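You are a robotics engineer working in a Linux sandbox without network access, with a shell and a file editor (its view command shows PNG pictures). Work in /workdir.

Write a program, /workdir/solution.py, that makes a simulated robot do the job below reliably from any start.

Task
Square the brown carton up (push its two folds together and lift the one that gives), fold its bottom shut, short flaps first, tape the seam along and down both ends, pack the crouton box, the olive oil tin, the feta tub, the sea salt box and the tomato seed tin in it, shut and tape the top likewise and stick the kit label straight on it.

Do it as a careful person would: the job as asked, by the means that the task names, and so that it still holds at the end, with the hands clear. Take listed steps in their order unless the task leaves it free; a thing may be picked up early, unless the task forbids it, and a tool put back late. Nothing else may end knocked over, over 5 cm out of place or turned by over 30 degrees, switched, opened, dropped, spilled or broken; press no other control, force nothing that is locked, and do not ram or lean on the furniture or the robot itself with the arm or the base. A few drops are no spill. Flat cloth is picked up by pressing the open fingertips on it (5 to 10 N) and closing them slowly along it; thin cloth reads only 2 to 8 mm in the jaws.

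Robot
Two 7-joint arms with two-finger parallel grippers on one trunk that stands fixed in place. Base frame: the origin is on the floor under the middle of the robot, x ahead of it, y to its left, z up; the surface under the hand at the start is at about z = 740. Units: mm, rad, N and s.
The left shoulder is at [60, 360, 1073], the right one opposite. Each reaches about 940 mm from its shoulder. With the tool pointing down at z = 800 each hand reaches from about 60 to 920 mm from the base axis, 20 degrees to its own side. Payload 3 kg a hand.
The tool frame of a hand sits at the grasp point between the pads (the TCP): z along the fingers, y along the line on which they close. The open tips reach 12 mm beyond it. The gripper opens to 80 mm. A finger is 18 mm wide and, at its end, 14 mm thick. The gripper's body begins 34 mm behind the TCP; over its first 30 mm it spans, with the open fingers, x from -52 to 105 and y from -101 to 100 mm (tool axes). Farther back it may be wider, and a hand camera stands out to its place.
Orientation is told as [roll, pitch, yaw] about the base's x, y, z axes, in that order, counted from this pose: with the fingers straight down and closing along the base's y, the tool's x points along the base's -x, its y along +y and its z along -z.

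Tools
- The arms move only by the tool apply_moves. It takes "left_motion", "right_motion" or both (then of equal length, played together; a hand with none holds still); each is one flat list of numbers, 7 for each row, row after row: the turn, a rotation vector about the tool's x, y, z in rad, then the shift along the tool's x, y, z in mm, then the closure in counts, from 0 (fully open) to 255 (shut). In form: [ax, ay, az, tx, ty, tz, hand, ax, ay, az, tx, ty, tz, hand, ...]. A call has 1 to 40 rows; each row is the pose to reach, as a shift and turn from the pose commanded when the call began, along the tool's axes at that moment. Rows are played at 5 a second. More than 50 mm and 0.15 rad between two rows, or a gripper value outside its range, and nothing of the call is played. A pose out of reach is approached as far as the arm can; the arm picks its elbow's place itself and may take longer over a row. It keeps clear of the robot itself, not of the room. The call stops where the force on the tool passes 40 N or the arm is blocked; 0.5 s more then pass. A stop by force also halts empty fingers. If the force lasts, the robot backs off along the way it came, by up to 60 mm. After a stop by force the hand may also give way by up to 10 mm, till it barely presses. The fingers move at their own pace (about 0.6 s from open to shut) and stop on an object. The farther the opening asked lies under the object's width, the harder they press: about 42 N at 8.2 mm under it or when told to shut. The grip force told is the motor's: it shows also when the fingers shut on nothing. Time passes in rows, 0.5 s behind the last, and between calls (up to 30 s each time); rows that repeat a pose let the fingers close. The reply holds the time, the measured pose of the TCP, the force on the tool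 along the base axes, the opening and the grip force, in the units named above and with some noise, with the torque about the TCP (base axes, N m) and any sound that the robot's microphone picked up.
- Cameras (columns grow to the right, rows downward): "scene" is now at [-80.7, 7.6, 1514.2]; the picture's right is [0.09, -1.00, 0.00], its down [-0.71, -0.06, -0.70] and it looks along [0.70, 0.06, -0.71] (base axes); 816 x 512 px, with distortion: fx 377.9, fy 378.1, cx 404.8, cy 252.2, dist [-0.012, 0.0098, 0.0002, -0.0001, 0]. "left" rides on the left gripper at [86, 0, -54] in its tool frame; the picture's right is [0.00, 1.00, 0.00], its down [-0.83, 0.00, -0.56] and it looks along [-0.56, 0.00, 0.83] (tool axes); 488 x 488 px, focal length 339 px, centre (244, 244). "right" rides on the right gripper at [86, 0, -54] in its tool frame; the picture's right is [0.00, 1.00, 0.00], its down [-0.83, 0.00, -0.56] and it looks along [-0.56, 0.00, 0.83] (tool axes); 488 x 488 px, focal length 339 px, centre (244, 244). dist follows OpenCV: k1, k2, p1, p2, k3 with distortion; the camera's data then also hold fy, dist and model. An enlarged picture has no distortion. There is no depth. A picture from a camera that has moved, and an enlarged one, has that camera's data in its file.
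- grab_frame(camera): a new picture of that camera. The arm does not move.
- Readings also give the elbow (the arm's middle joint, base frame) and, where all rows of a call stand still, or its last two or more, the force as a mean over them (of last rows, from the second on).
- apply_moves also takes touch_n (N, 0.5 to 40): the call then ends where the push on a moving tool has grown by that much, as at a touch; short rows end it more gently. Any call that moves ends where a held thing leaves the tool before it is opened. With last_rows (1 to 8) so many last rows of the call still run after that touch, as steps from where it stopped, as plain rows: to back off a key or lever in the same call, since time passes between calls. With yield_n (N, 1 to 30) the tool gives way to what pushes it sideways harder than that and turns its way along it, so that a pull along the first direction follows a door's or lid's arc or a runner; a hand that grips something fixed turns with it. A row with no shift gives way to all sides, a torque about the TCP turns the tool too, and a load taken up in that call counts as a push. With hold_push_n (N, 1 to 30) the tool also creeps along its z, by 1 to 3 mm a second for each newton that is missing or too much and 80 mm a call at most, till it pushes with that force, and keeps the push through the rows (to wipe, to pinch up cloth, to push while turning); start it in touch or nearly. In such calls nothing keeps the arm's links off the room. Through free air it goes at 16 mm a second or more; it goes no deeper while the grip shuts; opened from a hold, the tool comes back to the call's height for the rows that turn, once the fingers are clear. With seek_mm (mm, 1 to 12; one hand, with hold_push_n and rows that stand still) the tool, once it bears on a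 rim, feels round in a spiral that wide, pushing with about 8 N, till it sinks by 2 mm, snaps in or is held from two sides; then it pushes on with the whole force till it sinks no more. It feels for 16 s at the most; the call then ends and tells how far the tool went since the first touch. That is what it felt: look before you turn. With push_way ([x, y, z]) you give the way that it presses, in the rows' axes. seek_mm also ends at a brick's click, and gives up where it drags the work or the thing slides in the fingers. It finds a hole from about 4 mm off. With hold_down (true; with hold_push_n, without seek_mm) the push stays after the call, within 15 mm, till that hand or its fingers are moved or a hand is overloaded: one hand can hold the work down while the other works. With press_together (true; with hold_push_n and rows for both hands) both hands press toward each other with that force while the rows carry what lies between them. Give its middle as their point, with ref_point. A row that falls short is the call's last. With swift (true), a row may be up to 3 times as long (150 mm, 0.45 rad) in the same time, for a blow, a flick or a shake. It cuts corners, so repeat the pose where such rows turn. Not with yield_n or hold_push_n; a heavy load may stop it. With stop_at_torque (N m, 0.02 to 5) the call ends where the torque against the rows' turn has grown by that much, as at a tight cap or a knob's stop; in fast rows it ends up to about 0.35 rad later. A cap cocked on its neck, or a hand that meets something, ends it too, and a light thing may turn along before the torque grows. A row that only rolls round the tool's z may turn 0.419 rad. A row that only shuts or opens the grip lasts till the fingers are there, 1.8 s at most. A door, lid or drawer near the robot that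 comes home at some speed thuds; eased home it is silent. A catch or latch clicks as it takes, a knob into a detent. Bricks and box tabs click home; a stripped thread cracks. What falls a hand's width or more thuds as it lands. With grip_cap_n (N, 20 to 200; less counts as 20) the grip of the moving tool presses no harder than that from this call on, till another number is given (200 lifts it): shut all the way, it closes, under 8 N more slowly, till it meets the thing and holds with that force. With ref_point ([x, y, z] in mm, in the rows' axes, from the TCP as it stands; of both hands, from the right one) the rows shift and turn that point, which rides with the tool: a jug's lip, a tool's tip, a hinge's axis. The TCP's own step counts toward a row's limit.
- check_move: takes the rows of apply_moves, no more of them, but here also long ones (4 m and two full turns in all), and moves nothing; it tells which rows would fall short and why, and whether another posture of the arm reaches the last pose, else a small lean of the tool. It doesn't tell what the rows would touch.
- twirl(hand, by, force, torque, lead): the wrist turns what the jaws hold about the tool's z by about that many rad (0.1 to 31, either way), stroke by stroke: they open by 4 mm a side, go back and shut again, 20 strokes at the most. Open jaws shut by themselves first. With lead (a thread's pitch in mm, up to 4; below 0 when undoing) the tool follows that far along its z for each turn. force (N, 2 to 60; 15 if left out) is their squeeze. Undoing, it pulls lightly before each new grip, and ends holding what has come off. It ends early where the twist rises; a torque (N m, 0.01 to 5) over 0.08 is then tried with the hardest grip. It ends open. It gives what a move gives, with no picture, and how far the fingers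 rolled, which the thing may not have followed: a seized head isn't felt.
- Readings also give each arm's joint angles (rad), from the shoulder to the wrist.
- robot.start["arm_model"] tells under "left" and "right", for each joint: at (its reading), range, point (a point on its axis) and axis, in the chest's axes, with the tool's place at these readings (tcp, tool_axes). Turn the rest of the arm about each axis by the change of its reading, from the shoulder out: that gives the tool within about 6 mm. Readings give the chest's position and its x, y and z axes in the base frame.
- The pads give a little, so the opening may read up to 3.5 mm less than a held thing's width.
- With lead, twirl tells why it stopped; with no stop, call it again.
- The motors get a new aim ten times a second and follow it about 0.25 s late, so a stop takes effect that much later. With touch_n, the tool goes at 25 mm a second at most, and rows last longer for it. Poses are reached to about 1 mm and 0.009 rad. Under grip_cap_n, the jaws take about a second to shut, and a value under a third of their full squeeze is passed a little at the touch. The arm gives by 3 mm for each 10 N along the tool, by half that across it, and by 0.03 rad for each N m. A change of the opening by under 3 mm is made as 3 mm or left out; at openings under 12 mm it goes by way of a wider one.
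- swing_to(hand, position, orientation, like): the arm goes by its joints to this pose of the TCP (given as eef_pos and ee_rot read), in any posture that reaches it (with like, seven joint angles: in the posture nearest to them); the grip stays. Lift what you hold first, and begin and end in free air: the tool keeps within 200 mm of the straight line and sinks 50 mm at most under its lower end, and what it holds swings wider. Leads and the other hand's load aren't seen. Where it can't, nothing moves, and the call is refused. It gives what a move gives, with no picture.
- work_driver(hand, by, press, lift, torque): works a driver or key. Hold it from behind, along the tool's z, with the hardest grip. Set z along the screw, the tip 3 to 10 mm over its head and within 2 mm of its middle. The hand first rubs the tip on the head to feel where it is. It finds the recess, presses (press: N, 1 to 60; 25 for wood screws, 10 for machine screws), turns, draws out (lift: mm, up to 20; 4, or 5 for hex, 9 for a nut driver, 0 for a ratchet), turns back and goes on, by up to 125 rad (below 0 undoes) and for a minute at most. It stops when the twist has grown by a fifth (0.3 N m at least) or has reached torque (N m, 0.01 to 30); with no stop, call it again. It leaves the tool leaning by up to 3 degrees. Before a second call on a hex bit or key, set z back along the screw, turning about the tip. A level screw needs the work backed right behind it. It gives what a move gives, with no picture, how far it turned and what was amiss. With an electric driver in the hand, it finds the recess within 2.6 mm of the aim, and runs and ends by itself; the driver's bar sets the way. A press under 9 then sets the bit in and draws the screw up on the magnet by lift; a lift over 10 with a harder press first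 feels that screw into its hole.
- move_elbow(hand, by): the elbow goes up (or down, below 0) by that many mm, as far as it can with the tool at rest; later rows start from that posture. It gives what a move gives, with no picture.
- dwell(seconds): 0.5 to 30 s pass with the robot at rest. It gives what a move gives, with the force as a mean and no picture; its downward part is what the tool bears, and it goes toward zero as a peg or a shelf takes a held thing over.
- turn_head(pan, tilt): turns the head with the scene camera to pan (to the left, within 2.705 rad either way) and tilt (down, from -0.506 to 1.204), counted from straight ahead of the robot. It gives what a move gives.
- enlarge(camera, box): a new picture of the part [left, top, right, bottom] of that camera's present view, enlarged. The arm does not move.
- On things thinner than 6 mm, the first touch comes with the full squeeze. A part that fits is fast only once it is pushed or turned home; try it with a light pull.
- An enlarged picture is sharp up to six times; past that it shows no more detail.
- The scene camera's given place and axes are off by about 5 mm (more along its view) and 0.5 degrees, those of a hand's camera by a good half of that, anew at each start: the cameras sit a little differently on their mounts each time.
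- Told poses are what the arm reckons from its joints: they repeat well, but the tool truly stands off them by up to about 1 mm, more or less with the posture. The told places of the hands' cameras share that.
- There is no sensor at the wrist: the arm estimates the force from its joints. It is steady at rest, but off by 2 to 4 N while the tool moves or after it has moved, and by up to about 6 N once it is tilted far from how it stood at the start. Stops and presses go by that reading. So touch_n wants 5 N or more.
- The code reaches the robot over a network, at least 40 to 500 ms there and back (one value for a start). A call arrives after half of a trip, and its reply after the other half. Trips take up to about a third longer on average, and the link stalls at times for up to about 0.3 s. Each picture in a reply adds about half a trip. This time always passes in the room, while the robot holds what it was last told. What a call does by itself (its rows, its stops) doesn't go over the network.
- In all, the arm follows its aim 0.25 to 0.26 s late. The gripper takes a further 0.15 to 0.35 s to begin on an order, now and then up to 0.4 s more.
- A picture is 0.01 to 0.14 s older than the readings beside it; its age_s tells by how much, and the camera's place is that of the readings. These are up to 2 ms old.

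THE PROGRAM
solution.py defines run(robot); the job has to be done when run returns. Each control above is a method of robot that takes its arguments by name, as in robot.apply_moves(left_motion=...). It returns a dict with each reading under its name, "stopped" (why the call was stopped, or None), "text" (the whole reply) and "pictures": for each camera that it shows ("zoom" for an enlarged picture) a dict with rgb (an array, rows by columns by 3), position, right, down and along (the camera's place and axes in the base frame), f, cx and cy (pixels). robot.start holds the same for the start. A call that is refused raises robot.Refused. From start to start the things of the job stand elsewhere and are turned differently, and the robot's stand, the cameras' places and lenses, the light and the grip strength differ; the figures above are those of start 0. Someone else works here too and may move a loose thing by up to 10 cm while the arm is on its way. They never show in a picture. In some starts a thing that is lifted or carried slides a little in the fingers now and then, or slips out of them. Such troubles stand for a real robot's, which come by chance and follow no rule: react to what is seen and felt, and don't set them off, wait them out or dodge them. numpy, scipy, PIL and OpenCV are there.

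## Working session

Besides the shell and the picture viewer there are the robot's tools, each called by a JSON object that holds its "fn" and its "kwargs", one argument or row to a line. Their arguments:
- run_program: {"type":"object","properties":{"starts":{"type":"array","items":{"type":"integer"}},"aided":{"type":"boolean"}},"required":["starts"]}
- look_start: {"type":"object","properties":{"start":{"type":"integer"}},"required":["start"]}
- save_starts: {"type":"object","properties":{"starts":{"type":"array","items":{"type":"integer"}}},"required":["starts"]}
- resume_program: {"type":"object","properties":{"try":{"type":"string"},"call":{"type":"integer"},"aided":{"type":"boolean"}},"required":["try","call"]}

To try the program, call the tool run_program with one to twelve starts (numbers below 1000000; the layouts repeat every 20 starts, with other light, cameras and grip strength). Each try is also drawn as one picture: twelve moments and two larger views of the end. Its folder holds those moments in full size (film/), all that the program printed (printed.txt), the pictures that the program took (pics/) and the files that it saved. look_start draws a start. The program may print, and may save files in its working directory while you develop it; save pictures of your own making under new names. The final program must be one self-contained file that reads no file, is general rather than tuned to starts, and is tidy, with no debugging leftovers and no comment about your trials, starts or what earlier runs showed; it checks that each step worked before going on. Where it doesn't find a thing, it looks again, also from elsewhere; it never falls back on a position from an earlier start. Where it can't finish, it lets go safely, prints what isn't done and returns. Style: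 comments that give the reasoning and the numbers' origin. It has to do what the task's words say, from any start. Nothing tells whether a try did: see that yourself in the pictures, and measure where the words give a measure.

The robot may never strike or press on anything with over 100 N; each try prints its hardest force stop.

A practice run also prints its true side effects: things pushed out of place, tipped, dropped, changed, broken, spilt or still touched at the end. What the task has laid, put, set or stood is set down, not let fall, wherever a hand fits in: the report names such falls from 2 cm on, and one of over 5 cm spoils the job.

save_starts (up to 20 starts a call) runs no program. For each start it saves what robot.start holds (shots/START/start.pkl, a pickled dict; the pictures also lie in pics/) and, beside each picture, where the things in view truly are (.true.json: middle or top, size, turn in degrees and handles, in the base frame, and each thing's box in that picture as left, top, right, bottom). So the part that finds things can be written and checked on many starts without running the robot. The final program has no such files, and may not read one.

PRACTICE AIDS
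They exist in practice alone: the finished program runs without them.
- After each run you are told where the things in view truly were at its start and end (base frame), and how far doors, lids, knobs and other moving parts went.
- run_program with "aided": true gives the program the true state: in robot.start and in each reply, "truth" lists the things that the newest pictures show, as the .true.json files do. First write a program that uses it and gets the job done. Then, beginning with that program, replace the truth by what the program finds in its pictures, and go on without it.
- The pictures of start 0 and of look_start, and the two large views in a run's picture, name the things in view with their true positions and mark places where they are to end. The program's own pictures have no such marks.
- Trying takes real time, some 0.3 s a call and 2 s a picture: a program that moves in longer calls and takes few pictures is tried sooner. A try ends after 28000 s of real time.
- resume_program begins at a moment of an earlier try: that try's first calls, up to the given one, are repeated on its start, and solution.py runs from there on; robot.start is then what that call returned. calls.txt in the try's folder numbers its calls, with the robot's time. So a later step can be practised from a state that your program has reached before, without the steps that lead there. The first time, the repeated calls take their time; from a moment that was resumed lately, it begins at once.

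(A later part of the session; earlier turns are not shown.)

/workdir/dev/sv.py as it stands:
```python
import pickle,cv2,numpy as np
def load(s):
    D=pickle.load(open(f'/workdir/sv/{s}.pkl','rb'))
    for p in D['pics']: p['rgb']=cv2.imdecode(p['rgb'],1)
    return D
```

```bash
cd /workdir; cat src/00_head.py src/05_box.py src/10_arm.py src/20_move.py
```

```text
"""Erect, tape, pack and label the brown carton with two arms.

Units are mm, N and degrees unless a name says otherwise. A pose is (position, axes) in the base
frame; a step of a path is (position, axes, jaw opening).
"""
import itertools

import cv2
import numpy as np
from scipy import ndimage
from scipy.optimize import least_squares
from scipy.sparse import coo_matrix
from scipy.sparse.csgraph import connected_components
from scipy.spatial.distance import cdist
from scipy.spatial.transform import Rotation

HANDS = ('left', 'right')
SIDE = {'left': 1, 'right': -1}
OTHER = {'left': 'right', 'right': 'left'}
TABLE = 740.0
X, Y, Z = np.eye(3)
DOWN = np.diag([-1.0, 1.0, -1.0])  # tool axes at roll = pitch = yaw = 0


class Unfinished(Exception):
    """A step did not work and cannot be put right."""


def sin(a):
    return np.sin(np.radians(a))


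def cos(a):
    return np.cos(np.radians(a))


def turn(axis, a):
    """Rotation by a about base axis 0, 1 or 2; a may be an array."""
    i, j = (axis + 1) % 3, (axis + 2) % 3
    m = np.zeros(np.shape(a) + (3, 3))
    m[..., axis, axis] = 1
    m[..., i, i] = m[..., j, j] = cos(a)
    m[..., j, i] = sin(a)
    m[..., i, j] = -sin(a)
    return m


def rx(a):
    return turn(0, a)


def ry(a):
    return turn(1, a)


def rz(a):
    return turn(2, a)


def norm(v):
    return np.linalg.norm(v, axis=-1)


def unit(v):
    v = np.asarray(v, float)
    return v / norm(v)[..., None]


def wrap(a, period=360):
    return (a + period / 2) % period - period / 2


def axes(z, x):
    """Tool axes with the fingers along z and the camera toward x."""
    z = unit(z)
    x = unit(np.asarray(x, float) - z * np.dot(x, z))
    return np.c_[x, np.cross(z, x), z]


def rotvec(m):
    return Rotation.from_matrix(m).as_rotvec()


def rotmat(v):
    return Rotation.from_rotvec(v).as_matrix()


class Box:
    """A block: its middle, its axes and its size along them."""

    CORNERS = np.array(list(itertools.product((-1, 1), repeat=3)))

    def __init__(self, centre, axes, size):
        self.centre, self.axes, self.half = np.array(centre, float), axes, np.array(size, float) / 2

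    def at(self, local):
        return self.centre + np.asarray(local, float) @ self.axes.T

    def distance(self, points):
        """How far points lie outside; below 0 inside."""
        e = np.abs((points - self.centre) @ self.axes) - self.half
        return norm(np.maximum(e, 0)) + np.minimum(e.max(-1), 0)

    def hides(self, points, eye):
        """Whether the block lies between the eye and the points; its own outline stays seen."""
        a, d = (eye - self.centre) @ self.axes, (points - eye) @ self.axes + 1e-9
        half = np.maximum(self.half - 0.7, 0.05)
        t0, t1 = (-half - a) / d, (half - a) / d
        enter, leave = np.minimum(t0, t1).max(-1), np.maximum(t0, t1).min(-1)
        return (enter < leave) & (enter < 1) & (leave > 0)

    def edges(self, foot=True):
        """The edges as pairs of ends; without those that stand on the table unless foot."""
        ends = [(a, b) for a, b in itertools.combinations(self.CORNERS, 2)
                if np.abs(a - b).sum() == 2 and (foot or a[2] + b[2] > -2)]
        return self.at(np.array(ends) * self.half)


def standing(xy, yaw, size, foot=TABLE):
    return Box([xy[0], xy[1], foot + size[2] / 2], rz(yaw), size)


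# ---------------------------------------------------------------------------------------------
# The arms' geometry. It is that of the right arm with all joints at 0, as the arm model of the
# robot tells it; the left arm is its mirror image. Joint angles are in rad.

LIMITS = np.array([[-2.86, 2.86], [-1.73, 1.73], [-2.86, 2.86], [0.1, 3.04], [-2.86, 2.86], [-0.58, 3.12],
                   [-3.65, 2.08]])
SHOULDER = np.array([60, -360, 1073.0])
UPPER_ARM, FOREARM, WRIST = np.array([[82.5, 0, 316], [-82.5, 0, 384], [-88, 0, 207.1]])
MIRROR = {'left': np.diag([1.0, -1, 1]), 'right': np.eye(3)}

# The hand in its tool axes, as the robot's description and the pictures show it.
HAND_BOXES = [Box((0, 0, -71), np.eye(3), (44, 202, 74)),      # body
              Box((-41, 0, -61), np.eye(3), (22, 34, 38)),     # the black box on its back
              Box((89, 0, -63), np.eye(3), (32, 32, 34)),      # camera
              Box((48, 0, -66), np.eye(3), (52, 16, 20))]      # the camera's stalk
HAND_BALLS = np.array([[0, 0, -5, 22], [0, 40, -15, 27], [0, -40, -15, 27], [0, 72, -70, 46], [0, -72, -70, 46],
                       [-5, 0, -68, 52], [89, 0, -63, 28]], float)


def skin(box, pitch=14):
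    """Points on the faces of a block."""
    p = np.stack(np.meshgrid(*[np.linspace(-1, 1, int(2 * h / pitch) + 2) for h in box.half]), -1).reshape(-1, 3)
    return box.at(p[np.abs(p).max(1) == 1] * box.half)


HAND_SKIN = np.concatenate([skin(b) for b in HAND_BOXES])


def finger(opening, side):
    """A finger is 18 wide; it is 14 thick at its tip and flares to 26."""
    return np.array([(x, side * (opening / 2 + y * thick), z) for z, thick in ((12, 14), (-6, 20), (-25, 26), (-34, 26))
                     for x in (-9, 9) for y in (0, 1)])


def hand_points(step):
    p, r, opening = step
    return p + np.concatenate([HAND_SKIN, finger(opening, 1), finger(opening, -1)]) @ r.T


def link_axes(q):
    a = np.degrees(q)
    upper = rz(a[..., 0]) @ ry(a[..., 1]) @ rz(a[..., 2])
    fore = upper @ ry(a[..., 3])
    rolled = fore @ rz(a[..., 4])
    wrist = rolled @ ry(a[..., 5])
    return upper, fore, rolled, wrist, wrist @ rz(a[..., 6])


def tool_pose(q, hand):
    upper, fore, _, wrist, tool = link_axes(q)
    m = MIRROR[hand]
    return (SHOULDER + upper @ UPPER_ARM + fore @ FOREARM + wrist @ WRIST) @ m, m @ tool @ m


def postures(step, hand):
    """Joint angles that reach a pose: four in closed form for each angle of the last joint."""
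    m, q7 = MIRROR[hand], np.arange(LIMITS[6, 0] + 0.03, LIMITS[6, 1], 0.04)
    wrist = m @ step[1] @ m @ rz(-np.degrees(q7))
    w = m @ step[0] - SHOULDER - wrist @ WRIST
    a, b = norm(UPPER_ARM), norm(FOREARM)
    found = []
    with np.errstate(invalid='ignore'):
        q4 = (np.arccos(((w * w).sum(-1) - a * a - b * b) / (2 * a * b))
              + np.arctan2(UPPER_ARM[0], UPPER_ARM[2]) - np.arctan2(FOREARM[0], FOREARM[2]))
        u, v = FOREARM + UPPER_ARM @ ry(np.degrees(q4)), np.einsum('nji,nj->ni', wrist, w)
        for bend in (1, -1):
            reach = bend * np.sqrt(u[:, 0] ** 2 - v[:, 1] ** 2)
            q5 = np.arctan2(0, u[:, 0]) - np.arctan2(v[:, 1], reach)
            q6 = np.arctan2(reach, u[:, 2]) - np.arctan2(v[:, 0], v[:, 2])
            upper = wrist @ ry(-np.degrees(q6)) @ rz(-np.degrees(q5)) @ ry(-np.degrees(q4))
            for s in (1, -1):
                found.append(np.stack([np.arctan2(s * upper[:, 1, 2], s * upper[:, 0, 2]),
                                       s * np.arccos(np.clip(upper[:, 2, 2], -1, 1)),
                                       np.arctan2(s * upper[:, 2, 1], -s * upper[:, 2, 0]), q4, q5, q6, q7], -1))
    middle = LIMITS.mean(1)
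    q = middle + wrap(np.concatenate(found) - middle, 2 * np.pi)
    return q[joint_margin(q) > 0]


def joint_margin(q):
    return np.nan_to_num(np.minimum(q - LIMITS[:, 0], LIMITS[:, 1] - q).min(-1), nan=-1)


ARM_RADII = np.array([62, 62, 62, 58, 58, 60, 60, 52, 42, 42, 54, 54, 50, 48, 48, 48, 48], float)


def arm_balls(q, hand):
    """Middles of the balls (ARM_RADII) that cover upper arm, elbow, forearm and wrist."""
    upper, fore, rolled, wrist, _ = link_axes(q)
    elbow = SHOULDER + upper @ UPPER_ARM
    joint = elbow + fore @ FOREARM
    parts = [(SHOULDER + 0 * elbow, upper, [(0, 0, 120), (0, 0, 190), (0, 0, 250)]),
             (elbow, upper, [(0, -55, 0), (0, 55, 0)]),
             (joint, rolled, [(0, 0, -290), (0, 0, -230), (0, 35, -170), (0, 80, -120), (0, 80, -70), (0, 40, 0),
                              (0, 76, 0), (0, 0, 0)]),
             (joint, wrist, [(-88, 0, t) for t in (-30, 3, 35, 70)])]
    return np.concatenate([o[..., None, :] + np.array(p, float) @ np.swapaxes(r, -1, -2) for o, r, p in parts],
                          -2) @ MIRROR[hand]


def all_balls(q, hand, load):
    """Middles and radii of the balls that cover the arm, the hand and its load (tool axes)."""
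    p, r = tool_pose(q, hand)
    carried = np.r_[HAND_BALLS, load]
    return (np.concatenate([arm_balls(q, hand), p[..., None, :] + carried[:, :3] @ np.swapaxes(r, -1, -2)], -2),
            np.r_[ARM_RADII, carried[:, 3]])


def ball_gap(centres, radii, hand, boxes, other=None):
    """The least room between the balls of an arm and the table, the robot and the blocks."""
    x, y, z = np.moveaxis(centres, -1, 0)
    # Toward the sides the table holds things up to 110 mm high that are not looked at.
    gap = z - TABLE - np.clip((np.abs(y) + radii - 560) * 1.5, 0, 110)
    gap = np.minimum(gap, np.hypot(x + 110, y) - 90)  # trunk and head
    post = np.hypot(x - SHOULDER[0], y - SHOULDER[1] * -SIDE[hand]) - 72 + np.maximum(0, z - 1130)
    gap[..., 10:] = np.minimum(gap, post)[..., 10:]
    for box in boxes:
        gap = np.minimum(gap, box.distance(centres))
    if other is not None:
        gap = np.minimum(gap, (norm(centres[..., None, :] - other[0]) - other[1]).min(-1))
    gap = (gap - radii).min(-1)
    n = len(ARM_RADII)
    if len(radii) > n:  # the hand against its own upper arm
        own = norm(centres[..., n:, None, :] - centres[..., None, :7, :]) - radii[n:, None] - radii[:7]
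        gap = np.minimum(gap, own.min((-1, -2)))
    return gap


def chains(path, hand, boxes, other=None):
    """For each posture at the first step: the best worst margin along the path from it.

    The margin is the distance from the joints' limits in rad, or the arm's room in units of
    100 mm. No joint may jump by over 0.55 rad from one step to the next.
    """
    later, worst = None, None
    for step in path[::-1]:
        q = postures(step, hand)
        if not len(q):
            return q, np.zeros(0)
        margin = np.minimum(joint_margin(q), ball_gap(arm_balls(q, hand), ARM_RADII, hand, boxes, other) / 100)
        if later is not None:
            jump = cdist(q, later, 'chebyshev')
            margin = np.minimum(margin, np.where(jump < 0.55, worst, -1).max(1))
        later, worst = q, margin
    return later, worst


def route(start, goal, gap, need=30):
    """Corners of a way through joint space that keeps the room; two trees grow till they meet."""
    rng = np.random.default_rng(0)
    ends = gap(np.array([start, goal]))

    def free(a, b):
        q = np.linspace(a, b, int(np.abs(b - a).max() / 0.04) + 2)
        # Near its ends the way cannot have more room than they have.
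        least = np.minimum(ends[0] - 3 + 40 * np.abs(q - start).max(1), ends[1] - 3 + 40 * np.abs(q - goal).max(1))
        return (gap(q) >= np.minimum(need, least)).all()

    if free(start, goal):
        return [start, goal]
    trees = [[start]], [[goal]]  # each branch is kept as its whole way from the root
    for i in range(4000):
        mine, theirs = trees[i % 2], trees[1 - i % 2]
        q = start + (goal - start) * rng.random() + rng.normal(0, rng.choice((0.3, 0.9)), 7)
        q = np.clip(q, LIMITS[:, 0] + 0.1, LIMITS[:, 1] - 0.1)
        branch = mine[norm(np.array([b[-1] for b in mine]) - q).argmin()]
        q = branch[-1] + (q - branch[-1]) * min(1, 0.8 / norm(q - branch[-1]))
        if not free(branch[-1], q):
            continue
        mine.append(branch + [q])
        rest = theirs[norm(np.array([b[-1] for b in theirs]) - q).argmin()]
        if free(q, rest[-1]):
            way = (mine[-1] + rest[::-1])[::1 - 2 * (i % 2)]
            corners, at = [start], 0
            while at < len(way) - 1:
                at = next(j for j in range(len(way) - 1, at, -1) if j == at + 1 or free(way[at], way[j]))
                corners.append(way[at])
            return corners
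    return None


# ---------------------------------------------------------------------------------------------
# Moving

FAST, SLOW, CREEP = 45, 11, 3  # mm a row. A knock rises by about 5 N for each mm a row.
NO_LOAD = np.zeros((0, 4))


class Stopped(Exception):
    """A move did not get to its end."""


def shifted(step, by, opening=None):
    return step[0] + by, step[1], step[2] if opening is None else opening


def back(step, by, opening=None):
    """The step drawn back along the fingers."""
    return shifted(step, -by * step[1][:, 2], opening)


def between(a, b, part):
    return a[0] + (b[0] - a[0]) * part, a[1] @ rotmat(rotvec(a[1].T @ b[1]) * part), b[2]


def distance(a, b):
    """Shift (mm) and turn (rad) between two poses."""
    return norm(b[0] - a[0]), norm(rotvec(a[1].T @ b[1]))


def filled(paths, pace, turning=None):
    """Paths of equal length with steps put in, so that none is longer than the pace."""
    turning = turning or min(0.14, max(0.05, pace / 130))
    out = [[p[0]] for p in paths]
    for i in range(1, len(paths[0])):
        n = max(int(np.ceil(max(s / pace, t / turning, 1e-3))) for s, t in (distance(p[i - 1], p[i]) for p in paths))
        for o, p in zip(out, paths):
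            o += [between(p[i - 1], p[i], k / n) for k in range(1, n + 1)]
    return out


class Arms:
    """Keeps each hand's aim, as rows are counted from it, and the last readings."""

    def __init__(self, robot):
        self.robot, self.reading = robot, robot.start
        self.aim = {h: (*self.pose(h), 80) for h in HANDS}
        self.load = {h: NO_LOAD for h in HANDS}
        self.heard = ''

    def pose(self, hand):
        turned = Rotation.from_euler('xyz', self.reading[hand + '_ee_rot']).as_matrix()
        return np.array(self.reading[hand + '_eef_pos'], float), turned @ DOWN

    def joints(self, hand):
        return np.array(self.reading[hand + '_joint angles'], float)

    def force(self, hand):
        return np.array(self.reading[hand + '_ft_force'], float)

    def opening(self, hand):
        return self.reading[hand + '_opening']

    def balls(self, hand):
        return all_balls(self.joints(hand), hand, self.load[hand])

    def anchor(self, *hands):
        """Count from where a free hand really is; that takes out its sag and its lag."""
        for h in hands:
            self.aim[h] = (*self.pose(h), self.aim[h][2])

    def take(self, reply):
        self.reading = reply
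        self.heard += ' '.join(t for t in reply['text'].split('\n') if t.startswith('heard'))

    def rows(self, hand, steps):
        p0, r0, _ = self.aim[hand]
        return [float(v) for p, r, opening in steps
                for v in (*rotvec(r0.T @ r), *(r0.T @ (p - p0)), round(255 * (1 - opening / 80)))]

    def move(self, pace=SLOW, rest=1, touch=None, cap=None, **paths):
        """Take one hand or both through their steps. With touch, tells whether a touch ended it."""
        hands = list(paths)
        steps = filled([[self.aim[h]] + list(paths[h]) for h in hands], pace)
        steps = [s[1:] + s[-1:] * rest for s in steps]
        options = {k: v for k, v in (('touch_n', touch), ('grip_cap_n', cap)) if v}
        self.heard = ''
        for i in range(0, len(steps[0]), 40):
            part = {h: s[i:i + 40] for h, s in zip(hands, steps)}
            self.take(self.robot.apply_moves(**{h + '_motion': self.rows(h, s) for h, s in part.items()}, **options))
            self.aim.update({h: s[-1] for h, s in part.items()})
            why = self.reading['stopped']
            if not why and any(np.greater(distance(self.pose(h), self.aim[h]), (16, 0.12)).any() for h in hands):
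                why = 'out of reach'
            if why:
                self.anchor(*hands)
                if touch and 'touch' in why:
                    return True
                raise Stopped(why)
        return False

    def jaws(self, cap=None, rest=3, **openings):
        self.move(rest=rest, cap=cap, **{h: [shifted(self.aim[h], 0, o)] for h, o in openings.items()})

    def reaches(self, **paths):
        """Whether the robot says that it can follow the paths from its present posture."""
        count = len(next(iter(paths.values())))
        keep = np.unique(np.linspace(0, count - 1, 40).round().astype(int))
        reply = self.robot.check_move(**{h + '_motion': self.rows(h, [p[i] for i in keep]) for h, p in paths.items()})
        return 'short' not in reply['text']

    def swing(self, hand, step, like):
        roll_pitch_yaw = Rotation.from_matrix(step[1] @ DOWN).as_euler('xyz')
        self.take(self.robot.swing_to(hand=hand, position=step[0].tolist(), orientation=roll_pitch_yaw.tolist(),
                                      like=like.tolist()))
        self.anchor(hand)
        if self.reading['stopped']:
            raise Stopped(self.reading['stopped'])

    def travel(self, hand, path, boxes):
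        """Go to the path's first step, round the blocks, in a posture that suits the whole path."""
        other = self.balls(OTHER[hand])
        q, margin = chains(filled([path], 60, 0.25)[0], hand, boxes)
        if not len(q) or margin.max() <= 0:
            raise Stopped(f'no posture of the {hand} arm fits')

        def gap(q):
            return ball_gap(*all_balls(q, hand, self.load[hand]), hand, boxes, other)

        now = self.joints(hand)
        worth = np.minimum(np.minimum(margin, 0.4), gap(q) / 50 + 0.1) - 0.03 * norm(q - now)
        way = route(now, q[worth.argmax()], gap)
        if way is None:
            raise Stopped(f'no free way for the {hand} arm')
        for a, b in zip(way, way[1:]):
            # swing_to takes only ways on which the tool goes nearly straight, so go in short legs.
            todo = list(np.linspace(a, b, int(np.abs(b - a).max() / 0.9) + 2)[1:])
            while todo:
                step = (*tool_pose(todo[0], hand), self.aim[hand][2])
                try:
                    self.swing(hand, step, todo[0])
                except self.robot.Refused:
                    if np.abs(todo[0] - a).max() > 0.2:
                        todo.insert(0, (a + todo[0]) / 2)
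                        continue
                    self.move(FAST, **{hand: [step]})
                a = todo.pop(0)
        self.move(**{hand: [path[0]]})
        self.anchor(hand)
```

```bash
cd /workdir; cat src/30_view.py src/32_fit.py src/38_eyes.py
```

```text
# ---------------------------------------------------------------------------------------------
# Pictures and cameras

class View:
    """A picture with its camera. The mount's error, once known, is taken off the told place."""

    def __init__(self, picture, camera):
        self.camera = camera
        self.rgb = np.ascontiguousarray(picture['rgb'])
        self.f = picture['f']
        self.centre = np.array([picture['cx'], picture['cy']])
        self.told = (np.array(picture['position'], float),
                     Rotation.from_matrix(np.c_[picture['right'], picture['down'], picture['along']]).as_matrix())
        self.eye, self.axes = self.told
        self.size = np.array(self.rgb.shape[1::-1])
        smooth = cv2.GaussianBlur(self.rgb.astype(np.float32), (0, 0), 0.7)
        self.log = np.log(smooth + 25)  # an edge then has the same step in sun and in shade
        self.hsv = cv2.cvtColor(smooth / 255, cv2.COLOR_RGB2HSV)
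        self.screen = np.zeros(self.rgb.shape[:2], np.float32)  # 1 where the robot is in the way

    def tint(self, shift):
        self.hsv[..., 0] -= shift
        return self

    def mount(self, error):
        """error: shift (mm) and rotation vector (rad) in the camera's own axes."""
        eye, a = self.told
        self.eye, self.axes = eye + a @ error[:3], a @ rotmat(error[3:])
        return self

    def project(self, points):
        d = (np.asarray(points, float) - self.eye) @ self.axes
        return self.centre + self.f * d[..., :2] / np.maximum(d[..., 2:], 1e-3)

    def rays(self, uv):
        d = (np.asarray(uv, float) - self.centre) / self.f
        return unit(np.concatenate([d, np.ones_like(d[..., :1])], -1) @ self.axes.T)

    def inside(self, uv, rim=2):
        return ((uv >= rim) & (uv <= self.size - rim)).all(-1)

    def shows(self, points, boxes=()):
        """Whether points are in the picture, and hidden neither by the robot nor by the boxes."""
        uv = self.project(points)
        seen = self.inside(uv, 3) & (sample(self.screen, uv) < 0.5)
        for box in boxes:
            seen &= ~box.hides(points, self.eye)
        return seen


def sample(image, uv):
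    """Bilinear values of an image at points of any shape; the border is repeated."""
    flat = (np.asarray(uv) - PIXEL).reshape(-1, 2).astype(np.float32)
    count = len(flat)
    flat = np.concatenate([flat, np.zeros((-count % 1024, 2), np.float32)]).reshape(-1, 1024, 2)
    out = cv2.remap(image, flat, None, cv2.INTER_LINEAR, borderMode=cv2.BORDER_REPLICATE)
    return out.reshape((-1,) + image.shape[2:])[:count].reshape(np.shape(uv)[:-1] + image.shape[2:])


PIXEL = 0.5  # picture coordinates count from the corner of the first pixel, arrays from its middle


def plane_grid(x0, x1, y0, y1, step, z):
    gx, gy = np.meshgrid(np.arange(x0, x1, step), np.arange(y0, y1, step), indexing='ij')
    return np.stack([gx, gy, np.full(gx.shape, float(z))], -1)


def shared_marks(views):
    """Marks that pictures have in common: each mark's picture and place in it, and pairs of marks."""
    step, level = 0.8, TABLE + 30
    sift = cv2.SIFT_create(2000, contrastThreshold=0.015)
    places, codes = [], []
    for v in views:
        # Seen from straight above, a mark looks the same from every camera.
        ray = v.rays(v.size / 2)
        x, y, _ = v.eye + ray * (level - v.eye[2]) / ray[2]
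        grid = plane_grid(max(200, x - 350), x + 350, y - 420, y + 420, step, level)
        top = sample(cv2.cvtColor(v.rgb, cv2.COLOR_RGB2GRAY), v.project(grid))
        keys, code = sift.detectAndCompute(top, cv2.erode(v.shows(grid).astype(np.uint8), np.ones((9, 9))))
        places.append(grid[0, 0] + step * np.array([(k.pt[1], k.pt[0], 0) for k in keys]).reshape(-1, 3))
        codes.append(code)
    first = np.cumsum([0] + [len(p) for p in places])
    pairs = []
    for i, j in itertools.combinations(range(len(views)), 2):
        if norm(views[i].eye - views[j].eye) < 30 or min(len(places[i]), len(places[j])) < 2:
            continue
        gap = (codes[i] ** 2).sum(1)[:, None] + (codes[j] ** 2).sum(1) - 2 * codes[i] @ codes[j].T
        gap[cdist(places[i], places[j]) > 90] = 400 ** 2  # more than the parallax of any of the things
        best, (least, second) = gap.argmin(1), np.partition(gap, 1, 1)[:, :2].T
        sure = (least < 0.55 * second) & (least < 250 ** 2) & (gap.argmin(0)[best] == np.arange(len(best)))
        pairs += [(first[i] + k, first[j] + best[k]) for k in np.flatnonzero(sure)]
    return (np.repeat(np.arange(len(views)), np.diff(first)),
            np.concatenate([v.project(p) for v, p in zip(views, places)]), np.array(pairs).reshape(-1, 2))


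def calibrate(views):
    """How each camera sits on its mount, and the places of the marks that tell so.

    The rays to one mark must meet. The hands move by known amounts between the pictures, which
    fixes the scale and the place of the whole.
    """
    picture, uv, pairs = MARKS or shared_marks(views)
    cameras = sorted({v.camera for v in views})
    # The sizes of the errors, as the robot's description gives them.
    spread = np.array([[5, 5, 8, .009, .009, .009] if c == 'scene' else [3, 3, 3, .005, .005, .005] for c in cameras])

    def rays(x, marks):
        eye, ray = np.zeros((2,) + marks.shape + (3,))
        for n, v in enumerate(views):
            v.mount((x.reshape(-1, 6) * spread)[cameras.index(v.camera)])
            mine = picture[marks] == n
            eye[mine], ray[mine] = v.eye, v.rays(uv[marks[mine]])
        return eye, ray

    def pair_miss(x):
        eye, ray = rays(x, pairs)
        return ((eye[:, 1] - eye[:, 0]) * unit(np.cross(ray[:, 0], ray[:, 1]))).sum(1)[:, None]

    def solve(miss, x, softs):
        for soft in softs:  # wrong matches are weighed down step by step
            weight = 1 / (1 + (norm(miss(x)) / soft) ** 2)
            weight *= np.sqrt(min(1, 600 / (weight ** 2).sum())) / soft  # many marks share one error of the arm
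            x = least_squares(lambda x: np.r_[(miss(x) * weight[:, None]).ravel(), x], x, max_nfev=3).x
        return x

    x = solve(pair_miss, np.zeros(spread.size), (6, 3))
    # A mark in three or more pictures also fixes depth, which a pair leaves free.
    good = pairs[norm(pair_miss(x)) < 3]
    _, track = connected_components(coo_matrix((np.ones(len(good)), good.T), (len(uv),) * 2), directed=False)
    length = np.bincount(track)
    pictures = np.bincount(np.unique(np.c_[track, picture], axis=0)[:, 0])
    marks = np.flatnonzero(((length >= 3) & (length == pictures))[track])
    track = np.unique(track[marks], return_inverse=True)[1]

    def meet(x):
        eye, ray = rays(x, marks)
        across = np.eye(3) - ray[:, :, None] * ray[:, None]
        a, b = np.zeros((track.max() + 1, 3, 3)), np.zeros((track.max() + 1, 3, 1))
        np.add.at(a, track, across)
        np.add.at(b, track, across @ eye[..., None])
        points = np.linalg.solve(a, b)
        return points[..., 0], (across @ (points[track] - eye[..., None]))[..., 0]

    x = solve(lambda x: meet(x)[1], x, (4, 2, 1, 0.7, 0.7))
    points, miss = meet(x)
    return dict(zip(cameras, x.reshape(-1, 6) * spread)), points[np.bincount(track, norm(miss) > 1.5) == 0]

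MARKS=None

WOOD = 25  # the table's hue; each camera's colour cast is taken off so that it shows this


def tints(views):
    """By how much each camera shifts the hue of the wood, which covers most of the table."""
    grid, hues = plane_grid(440, 760, -700, 700, 8.0, TABLE), {}
    for v in views:
        h, s, _ = sample(v.hsv, v.project(grid[v.shows(grid)])).T
        hues.setdefault(v.camera, []).extend(h[(h > 10) & (h < 48) & (s > 0.2)])
    return {camera: np.percentile(h, 30) - WOOD if h else 0 for camera, h in hues.items()}


def colour(view, points, hue, width, pale=0.2):
    """0 to 1: how well the picture has this hue at the points. Glare only takes saturation away."""
    h, s, _ = np.moveaxis(sample(view.hsv, view.project(points)), -1, 0)
    return np.clip(2 - 2 * np.abs(wrap(h - hue)) / width, 0, 1) * np.clip(s / pale - 0.5, 0, 1)


def whiteness(view, points):
    _, s, v = np.moveaxis(sample(view.hsv, view.project(points)), -1, 0)
    return np.clip(2.5 - s / 0.1, 0, 1) * np.clip((v - 0.45) / 0.2, 0, 1)


def mean_of_views(views, points, measure, boxes=()):
    """Mean of measure(view, points) over the pictures that show each point; 0 where none does."""
    total, count = np.zeros((2,) + points.shape[:-1], np.float32)
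    for v in views:
        seen = v.shows(points, boxes)
        if seen.any():
            total[seen] += measure(v, points[seen])
            count += seen
    return total / np.maximum(count, 1)


def fit(model, guess, spread, views, others=(), pitch=7.0, rounds=(1, 0.3, 0.1)):
    """Lay a model's edges on the edges in the pictures.

    model(numbers) gives edges (pairs of ends) and the blocks that can hide them. The numbers are
    sought within about twice the spread. Returns them and the share of the seen edges that lie on
    an edge of a picture.
    """
    x, spread = np.array(guess, float), np.array(spread, float)
    rng = np.random.default_rng(0)
    ends = model(x)[0]
    counts = np.maximum(1, norm(ends[:, 1] - ends[:, 0]) // pitch).astype(int)
    which = np.repeat(np.arange(len(ends)), counts)
    part = np.concatenate([(np.arange(n) + 0.5) / n for n in counts])[:, None]
    half, quality = 40, 0.0  # a profile across an edge has 2 * half + 1 samples

    def points(numbers):
        e, blocks = model(numbers)
        return e[which, 0] * (1 - part) + e[which, 1] * part, unit(e[which, 1] - e[which, 0]), blocks

    for scale in rounds:
        p, along, blocks = points(x)
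        moved = [points(x + 0.01 * d)[0] for d in np.diag(spread * scale)]
        slopes, peaks, steps = [], [], []
        for v in views:
            seen = v.shows(p, list(blocks) + list(others))
            uv = v.project(p[seen])
            tangent = v.project(p[seen] + along[seen]) - uv
            # An edge seen end on tells nothing.
            long = norm(tangent) > 0.3 * v.f / norm(p[seen] - v.eye)
            if long.sum() < 4:
                continue
            seen[seen], uv, tangent = long, uv[long], unit(tangent[long])
            across = tangent[:, ::-1] * [1, -1]
            slope = np.stack([((v.project(m[seen]) - uv) * across).sum(1) for m in moved], 1) / 0.01
            step = max(0.25, 2.5 * np.percentile(norm(slope), 90) / half)
            line = uv[:, None] + across[:, None] * (np.arange(-half, half + 1) * step)[:, None]
            shift = across[:, None] * max(0.8, step * 0.6)
            jump = sum(sample(v.log, line + shift + t * tangent[:, None]) - sample(v.log, line - shift + t * tangent[:, None])
                       for t in (-2, 0, 2)) / 3
            strength = norm(jump)
            crest = strength >= ndimage.maximum_filter1d(strength, 3, axis=1)
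            peaks.append(crest * strength ** 2 / (strength ** 2 + 0.12 ** 2))
            slopes.append(slope / step)
            steps.append(np.full(len(slope), step))
        if not slopes:
            return x, 0.0
        slopes, peaks, steps = np.concatenate(slopes), np.concatenate(peaks), np.concatenate(steps)
        rows, reach = np.arange(len(slopes)), np.arange(-12, 13)
        width = 4.0 if scale == rounds[-1] else 2.5
        pull = np.exp(ndimage.grey_dilation(np.log(peaks + 1e-4), structure=-0.5 * (reach[None] / width) ** 2))
        pull[:, [0, -1]] = pull.mean()

        def score(d):
            at = np.clip(d @ slopes.T + half, 0, 2 * half - 1e-6)
            i = at.astype(int)
            return (pull[rows, i] * (i + 1 - at) + pull[rows, i + 1] * (at - i)).mean(1)

        # Draw trials, then draw again round the best of them, ever closer.
        trials = np.r_[np.zeros((1, len(x))), rng.normal(0, 1, (500 if scale == 1 else 150, len(x)))]
        for size in (0.4, 0.25, 0.15, 0.08, 0.04, 0.02):
            best = trials[np.argsort(-score(trials))[:6]]
            trials = np.r_[best, np.repeat(best, 20, 0) + rng.normal(0, size, (120, len(x)))]
        scores = score(trials)
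        x, quality = x + trials[scores.argmax()] * spread * scale, scores.max()
    return x, quality


class Eyes:
    """Takes pictures, with the mounts' errors and the colour casts taken off and the robot masked."""

    BALL = unit(np.array([p for p in itertools.product((-1, 0, 1), repeat=3) if any(p)])) * 1.15

    def __init__(self, arms):
        self.arms, self.mounts, self.tints, self.wide = arms, {}, {}, None

    def robot_parts(self):
        for hand in HANDS:
            p, r = self.arms.pose(hand)
            for centre, radius in zip(arm_balls(self.arms.joints(hand), hand), ARM_RADII):
                yield centre + radius * self.BALL
            yield MIRROR[hand] @ SHOULDER + (85, 110, 130) * self.BALL
            for points in ([b.at(Box.CORNERS * (b.half + 2)) for b in HAND_BOXES]
                           + [finger(self.arms.opening(hand), s) * (1.3, 1, 1) for s in (1, -1)]):
                yield p + points @ r.T

    def view(self, picture, camera):
        v = View(picture, camera).mount(self.mounts.get(camera, np.zeros(6))).tint(self.tints.get(camera, 0))
        for points in self.robot_parts():
            ahead = points[(points - v.eye) @ v.axes[:, 2] > 40]
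            if len(ahead) > 2:
                cv2.fillConvexPoly(v.screen, cv2.convexHull(v.project(ahead).astype(np.int32)), 1)
        v.screen = cv2.dilate(v.screen, np.ones((9, 9)))
        return v

    def hand(self, hand):
        return self.view(self.arms.robot.grab_frame(camera=hand)['pictures'][hand], hand)

    def aim_head(self):
        """Turn the head to the table once; the scene camera's error is known for this place alone."""
        self.arms.take(self.arms.robot.turn_head(pan=0, tilt=0.85))
        self.wide = View(self.arms.robot.grab_frame(camera='scene')['pictures']['scene'], 'scene')

    def scene(self, area, top=TABLE + 80):
        """An enlarged picture of an area of the table (x from, to, y from, to) up to a height."""
        uv = self.wide.project(np.array(list(itertools.product(area[:2], area[2:], (TABLE, top)))))
        low = np.clip(uv.min(0), 0, self.wide.size - 60)
        box = np.r_[low, np.clip(uv.max(0), low + 60, self.wide.size)].round().astype(int)
        return self.view(self.arms.robot.enlarge(camera='scene', box=box.tolist())['pictures']['zoom'], 'scene')
```

```bash
cd /workdir; cat src/35_find.py src/50_job.py; cat dev/build.py dev/v0.py
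```

```text
# ---------------------------------------------------------------------------------------------
# The things of the job. Sizes were measured in pictures from several sides.

# Length, width and height; hue, its tolerance and the saturation that counts. Feta is white.
GOODS = {
    'crouton box': ((100, 54, 40), (39, 18, 0.42)),
    'olive oil tin': ((90, 50, 32), (95, 36, 0.2)),
    'feta tub': ((70, 52, 36), None),
    'sea salt box': ((70, 46, 32), (211, 30, 0.2)),
    'tomato seed tin': ((60, 42, 22), (3, 18, 0.13)),
}
WHOLE_TABLE = (220, 900, -760, 760)


def near(xy, reach):
    return xy[0] - reach, xy[0] + reach, xy[1] - reach, xy[1] + reach


def line(*points):
    p = np.array(points, float)
    return np.stack([p[:-1], p[1:]], 1)


def ring(centre, radius, count):
    """A level circle as a polygon whose sides cut it evenly."""
    a = np.linspace(0, 360, count + 1)
    return line(*(np.array(centre) + radius / cos(180 / count) ** (2 / 3) * np.c_[cos(a), sin(a), 0 * a]))


def oblong(cells, middle, size):
    return (np.abs(cells - middle) - np.array(size) / 2).max(-1)


def match(layers, grid, reach, yaws, count=3):
    """The best places (x, y, yaw, score) for shapes that are filled and have a bare rim.

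    layers: pairs of a map over the grid and a function that gives the distance from the shape.
    """
    step = grid[1, 0, 0] - grid[0, 0, 0]
    n = int((reach + 16) / step)
    cells = np.stack(np.meshgrid(*[np.arange(-n, n + 1) * step] * 2, indexing='ij'), -1)
    scores = np.zeros((len(yaws),) + grid.shape[:2], np.float32)
    for (i, yaw), (image, shape) in itertools.product(enumerate(yaws), layers):
        out = shape(cells @ rz(yaw)[:2, :2])
        fill, rim = out < 0, (out > 4) & (out < 16)
        kernel = (fill / fill.sum() - rim / rim.sum()).astype(np.float32)
        scores[i] += cv2.filter2D(image, -1, kernel, borderType=cv2.BORDER_CONSTANT) / len(layers)
    best, turned, found = scores.max(0), scores.argmax(0), []
    for _ in range(count):
        i = np.unravel_index(best.argmax(), best.shape)
        found.append((*grid[i][:2], yaws[turned[i]], best[i]))
        best[norm(grid[..., :2] - grid[i][:2]) < 50] = -1
    return [f for f in found if f[3] > max(0.08, 0.25 * found[0][3])]


def best_fit(model, places, spread, views, others, least, turns=(0,), pitch=7.0):
    """The numbers (x, y, yaw) of the place where both colour and edges agree best, or None."""
    best, top = None, 0
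    for (*guess, filled), extra in itertools.product(places, turns):
        x, quality = fit(model, np.add(guess, (0, 0, extra)), spread, views, others, pitch)
        if DEBUG: DEBUG.append((quality, filled))
        if quality > least and quality * min(filled, 0.2) > top:
            best, top = x, quality * min(filled, 0.2)
    return best


DEBUG = []


def find_good(name, views, area, others=(), size=None, foot=TABLE):
    """The block of one of the goods, or None."""
    size, hue = size or GOODS[name][0], GOODS[name][1]
    grid = plane_grid(*area, 4.0, foot + size[2])
    image = mean_of_views(views, grid, (lambda v, p: colour(v, p, *hue)) if hue else whiteness, others)
    for box in others:
        image[box.distance(grid - Z * size[2] / 2) < -3] = 0

    def model(x):
        # Edges are rounded by about 1 mm, and a frame is printed 2.5 mm inside the top's outline.
        box = standing(x, x[2], np.subtract(size, (1.6, 1.6, 0.4)), foot)
        frame = np.array([(1, 1), (1, -1), (-1, -1), (-1, 1), (1, 1)]) * (np.array(size[:2]) / 2 - 2.5)
        return np.concatenate([box.edges(), line(*box.at(np.c_[frame, [size[2] / 2] * 5]))]), [box]

    places = match([(image, lambda c: oblong(c, 0, size[:2]))], grid, np.hypot(*size[:2]) / 2, np.arange(0, 180, 10), 5)
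    # The sides have the top's colour, so a squat box can seem turned by a quarter.
    x = best_fit(model, places, (5, 5, 7), views, others, 0.48, (0, 90))
    return None if x is None else standing(x, x[2], size, foot)


# The flat carton in its own axes: the flaps for the bottom toward -x, the folds at y = +-206.5.
# Seen from above are a short wall (left of the slots at y = 35) and a long wall.
FLAT_EDGES = np.concatenate([
    line((-48, 206.5, 746), (48, 206.5, 746)), line((-48, -206.5, 752), (48, -206.5, 752)),
    *[line((55 * s, -202.6, 752.6), (137.3 * s, -202.6, 752.6), (137.3 * s, 33, 752.6), (55 * s, 33, 752.6))
      for s in (1, -1)],
    *[line((55 * s, 203, 747), (133.7 * s, 203, 747), (133.7 * s, 37, 752.6), (55 * s, 37, 752.6)) for s in (1, -1)]])


def card(view, points):
    """Card is some 12 degrees yellower than the wood."""
    return colour(view, points, WOOD + 13, 9, 0.14)


def find_flat(views, area, others=()):
    """Middle and yaw of the flat carton, or None."""
    grid = plane_grid(*area, 6.0, TABLE + 10)
    image = mean_of_views(views, grid, card, others)
    places = match([(image, lambda c: oblong(c, 0, (272, 410)))], grid, 250, np.arange(-90, 90, 4), 2)
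    return best_fit(lambda x: (FLAT_EDGES @ rz(x[2]).T + [x[0], x[1], 0], []), places, (7, 7, 2.5), views, others,
                    0.5, pitch=12)


# The tape gun lies on its side plate. Its axes: the origin in the middle of the roller, x from the
# handle to the roller, y toward the roll and the blade, z up from the plate.
GUN_LEVEL = TABLE + 29
ROLL = np.array([-105, 60.0])
HANDLE = Box((-230.5, 32.7, 0), np.eye(3), (129, 21, 30))
GUN_EDGES = np.concatenate([ring((*ROLL, 24.5), 37, 16), ring((*ROLL, 24.5), 54.3, 20), ring((0, 0, 26), 12.4, 8),
                            HANDLE.edges(False)])
GUN_BOXES = [Box((*ROLL, 0), rz(a), (101, 42, 50)) for a in (0, 45, 90, 135)] + [
    Box((*ROLL, 0), np.eye(3), (28, 28, 58)), Box(HANDLE.centre, np.eye(3), (132, 24, 34)),
    Box((-35, 15, 0), rz(-20), (100, 36, 54)), Box((-130, 35, -27), np.eye(3), (135, 50, 4))]


def gun_boxes(origin, frame):
    return [Box(origin + frame @ b.centre, frame @ b.axes, 2 * b.half) for b in GUN_BOXES]


def find_gun(views, area, others=()):
    """The gun's origin and axes as it lies on the table, or None. Hub and handle are mint green."""
    grid = plane_grid(*area, 4.0, GUN_LEVEL + 20)
    image = mean_of_views(views, grid, lambda v, p: colour(v, p, 142, 36, 0.1), others)
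    layers = [(image, lambda c: norm(c) - 37), (image, lambda c: oblong(c, HANDLE.centre[:2] - ROLL, (129, 22)))]

    def origin(x):
        return np.array([x[0], x[1], GUN_LEVEL]) - rz(x[2]) @ [*ROLL, 0]

    def model(x):
        o, frame = origin(x), rz(x[2])
        return o + GUN_EDGES @ frame.T, [Box(o + frame @ HANDLE.centre, frame, 2 * HANDLE.half)]

    x = best_fit(model, match(layers, grid, 200, np.arange(-180, 180, 5), 2), (4, 4, 3), views, others, 0.45)
    return None if x is None else (origin(x), rz(x[2]))


# The label lies on its feeder, x from its free end to its green band; the feeder's middle is 26 mm
# along x from the label's.
LABEL_LEVEL = TABLE + 75
LABEL_EDGES = np.concatenate([line((35, 38.5, 0), (-57.5, 38.5, 0), (-57.5, -38.5, 0), (35, -38.5, 0), (35, 38.5, 0)),
                              line((35, 38.5, 0), (57.5, 38.5, 0), (57.5, -38.5, 0), (35, -38.5, 0))])


def find_label(views, area, others=()):
    """Middle and yaw of the label on its feeder, or None."""
    grid = plane_grid(*area, 4.0, LABEL_LEVEL)
    layers = [(mean_of_views(views, grid, whiteness, others), lambda c: oblong(c, (-11, 0), (92, 76))),
              (mean_of_views(views, grid, lambda v, p: colour(v, p, 112, 40, 0.15), others),
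               lambda c: oblong(c, (46, 0), (22, 76)))]
    return best_fit(lambda x: (LABEL_EDGES @ rz(x[2]).T + [x[0], x[1], LABEL_LEVEL], []),
                    match(layers, grid, 70, np.arange(-180, 180, 8)), (4, 4, 5), views, others, 0.5)


def feeder_box(label):
    return standing(np.array(label[:2]) + (rz(label[2]) @ [26, 0, 0])[:2], label[2], (118, 120, 75))


def find_front(views, others):
    """x of the table's front edge. The scene camera also sees the lower edge of the 30 mm top."""
    def model(x):
        top = Box((x[0] + 300, 0, TABLE - 15), rz(x[1]), (600, 1000, 30))
        return np.concatenate([line(top.at((-300, -450, z)), top.at((-300, 450, z))) for z in (-15, 15)]), [top]

    fits = [fit(model, (x, 0), (12, 0.5), views, others, 25, (1, 0.2)) for x in range(220, 500, 40)]
    return max(fits, key=lambda f: f[1])[0][0]


def find_leaflet(marks):
    """The leaflet behind the carton, as a block on the plane of its print; None if there is none."""
    marks = marks[(marks[:, 2] > TABLE + 15) & (marks[:, 0] > 550) & (np.abs(marks[:, 1]) < 550)]
    rng, on = np.random.default_rng(0), np.zeros(len(marks), bool)
    for a, b, c in marks[rng.integers(len(marks), size=(300, 3))] if len(marks) else ():
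        normal = unit(np.cross(b - a, c - a) + 1e-9)
        flat = np.abs((marks - a) @ normal) < 3
        if abs(normal[0]) > 0.6 and flat.sum() > on.sum():
            on = flat
    if on.sum() < 15:
        return None
    middle = marks[on].mean(0)
    normal = np.linalg.svd(marks[on] - middle, full_matrices=False)[2][2]
    frame = axes(normal * np.sign(normal[0]), Z)
    across = (marks[on] - middle) @ frame[:, 1]
    # An A3 sheet, 420 by 297: where its print was seen only in part, it may reach on either way.
    middle += frame[:, 1] * (across.max() + across.min()) / 2 + frame[:, 0] * (TABLE - middle[2]) / frame[2, 0]
    return Box(middle + frame @ (140, 0, 60), frame, (320, max(440, 840 - np.ptp(across)), 120))


def find_clutter(views, known, front):
    """Points over the things on the table that are no part of the job: no picture shows wood there."""
    grid = plane_grid(front + 20, 900, -850, 850, 5.0, TABLE)
    bare, seen = np.zeros((2,) + grid.shape[:2], bool)
    for v in views:
        shown = v.shows(grid)
        _, s, light = np.moveaxis(sample(v.hsv, v.project(grid)), -1, 0)
        bare |= shown & (colour(v, grid, WOOD + 1, 9, 0.12) > 0.8) & (s < 0.6) & (light > 0.2)
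        seen |= shown
    for box in known:
        bare |= box.distance(grid + Z) < 25
    return grid[::2, ::2][ndimage.binary_opening(seen & ~bare, np.ones((5, 5)))[::2, ::2]]


# ---------------------------------------------------------------------------------------------
# The job

def above(x, y, z, yaw=0, pitch=0, hand='left'):
    """A step with open jaws pointing down, told for the left hand and mirrored for the right."""
    return np.array([x, y * SIDE[hand], z], float), rz(yaw * SIDE[hand]) @ ry(pitch) @ DOWN, 80


class Job:
    def __init__(self, robot):
        self.arms = Arms(robot)
        self.eyes = Eyes(self.arms)

    def survey(self):
        """Look at the table from all sides, calibrate the cameras and find everything."""
        arms, eyes = self.arms, self.eyes
        arms.move(FAST, **{h: [(np.r_[arms.aim[h][0][:2] - (30, 0), 1110], arms.aim[h][1], 80),
                               above(380, 560, 1110, hand=h)] for h in HANDS})
        eyes.aim_head()
        views = [eyes.scene((300, 1000, y - 200, y + 200)) for y in (430, 0, -430)]
        # Turning the hands between the pictures tells where the cameras sit on them.
        for place in ((380, 560, 1110), (430, 330, 1080), (450, 240, 1080, -60), (600, 260, 1080, -130),
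                      (520, 300, 1060, -50, 30), (560, 190, 1100, 0, -8)):
            arms.move(FAST, **{h: [above(*place, hand=h)] for h in HANDS})
            views += [eyes.hand(h) for h in HANDS]
        eyes.mounts, marks = calibrate(views)
        eyes.tints = tints(views)
        for v in views:
            v.tint(eyes.tints[v.camera])
        self.views = views
"""build.py [--final] [--from RUN_DIR STAGE] [--until STAGE] [--extra FILE] [--set PYTHON]"""
import sys,glob,base64,zlib,pickle
a=sys.argv[1:]; opt=lambda k,n=1:a[a.index(k)+1:a.index(k)+1+n] if k in a else None
s=''.join(open(f).read() for f in sorted(glob.glob('/workdir/src/*.py')))
if '--final' not in a:
    state=None
    if opt('--from',2):
        run,stage=opt('--from',2); d=glob.glob(f'/workdir/runs/{run}*')[0]; raw=open(f'{d}/ck_{stage}.pkl','rb').read()
        state=base64.b64encode(zlib.compress(raw)).decode(); print('resume',d.split('/')[-1],'call',pickle.loads(raw)['calls'])
    s+=f'\nSTATE={state!r}\nUNTIL={(opt("--until") or [None])[0]!r}\n'+open('/workdir/dev/harness.py').read()
    if opt('--extra'): s+='\n'+open(opt('--extra')[0]).read()
    if opt('--set'): s+='\n'+opt('--set')[0]+'\n'
compile(s,'solution.py','exec'); open('/workdir/solution.py','w').write(s)
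import sys,time,pickle,glob,numpy as np,cv2
sys.path.insert(0,'/workdir/dev')
from sv import load
def src(*names):
    G={'__name__':'sol'}
    for n in names or ['']:
        for f in sorted(glob.glob(f'/workdir/src/{n}*.py')): exec(compile(open(f).read(),f,'exec'),G)
    return G
TR=pickle.load(open('/workdir/sv/truths.pkl','rb'))
def unpack(G,p):
    p=dict(p); p['rgb']=cv2.imdecode(p['rgb'],1); v=G['View'](p,p['tag']); v.screen=cv2.imdecode(p['screen'],0).astype(np.float32); v.info=p; return v
def views(G,s,cal=True):
    P=load(s)['pics'][1:]; E=pickle.load(open('/workdir/sv/cal.pkl','rb'))[s]
    V=[G['View'](p,p['tag'] if p['tag'] in ('left','right') else 'scene') for p in P]
    for v in V:
        v.mount(E[v.camera])
        if v.camera!='scene': v.screen[335:,:125]=1; v.screen[335:,363:]=1
    t=G['tints'](V); G['TINT']=t
    return [v.tint(t[v.camera]) for v in V]
def flat_truth(T):
    t=T['brown carton']; a=np.radians(t['yaw']); return np.array(t['centre'][:2])+85*np.array([np.cos(a),np.sin(a)]),t['yaw']+90
def crop(v,P,edges=None,r=60,out=190,col=(255,255,0),more=None):
    uv=v.project(P); k=r*v.f/np.linalg.norm(P-v.eye); z=out/(2*k)
    M=np.array([[z,0,out/2-z*(uv[0]-.5)-.5],[0,z,out/2-z*(uv[1]-.5)-.5]]); im=cv2.warpAffine(masked(v),M,(out,out),flags=cv2.INTER_CUBIC)
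    for E,c in ((edges,col),(more,(255,0,255))):
        if E is not None:
            for e in E:
                p=e[0]+(e[1]-e[0])*np.linspace(0,1,max(2,int(np.linalg.norm(e[1]-e[0])*out/r/16)))[:,None]
                for u in (v.project(p)-uv)*z+out/2-.5: cv2.circle(im,(int(round(u[0]*8)),int(round(u[1]*8))),6,c,-1,cv2.LINE_AA,3)
    return im
def masked(v):
    im=v.rgb[...,::-1].copy(); m=v.screen.astype(np.uint8); im[cv2.dilate(m,np.ones((3,3)))>m]=(0,0,255); return im
def sheet(rows,f='/tmp/a.png'):
    w=max(sum(t.shape[1] for t in r) for r in rows)
    cv2.imwrite(f,np.vstack([np.pad(np.hstack(r),((0,0),(0,w-np.hstack(r).shape[1]),(0,0))) for r in rows]))
def fitw(im,h): return cv2.resize(im,(im.shape[1]*h//im.shape[0],h),interpolation=cv2.INTER_AREA)
```

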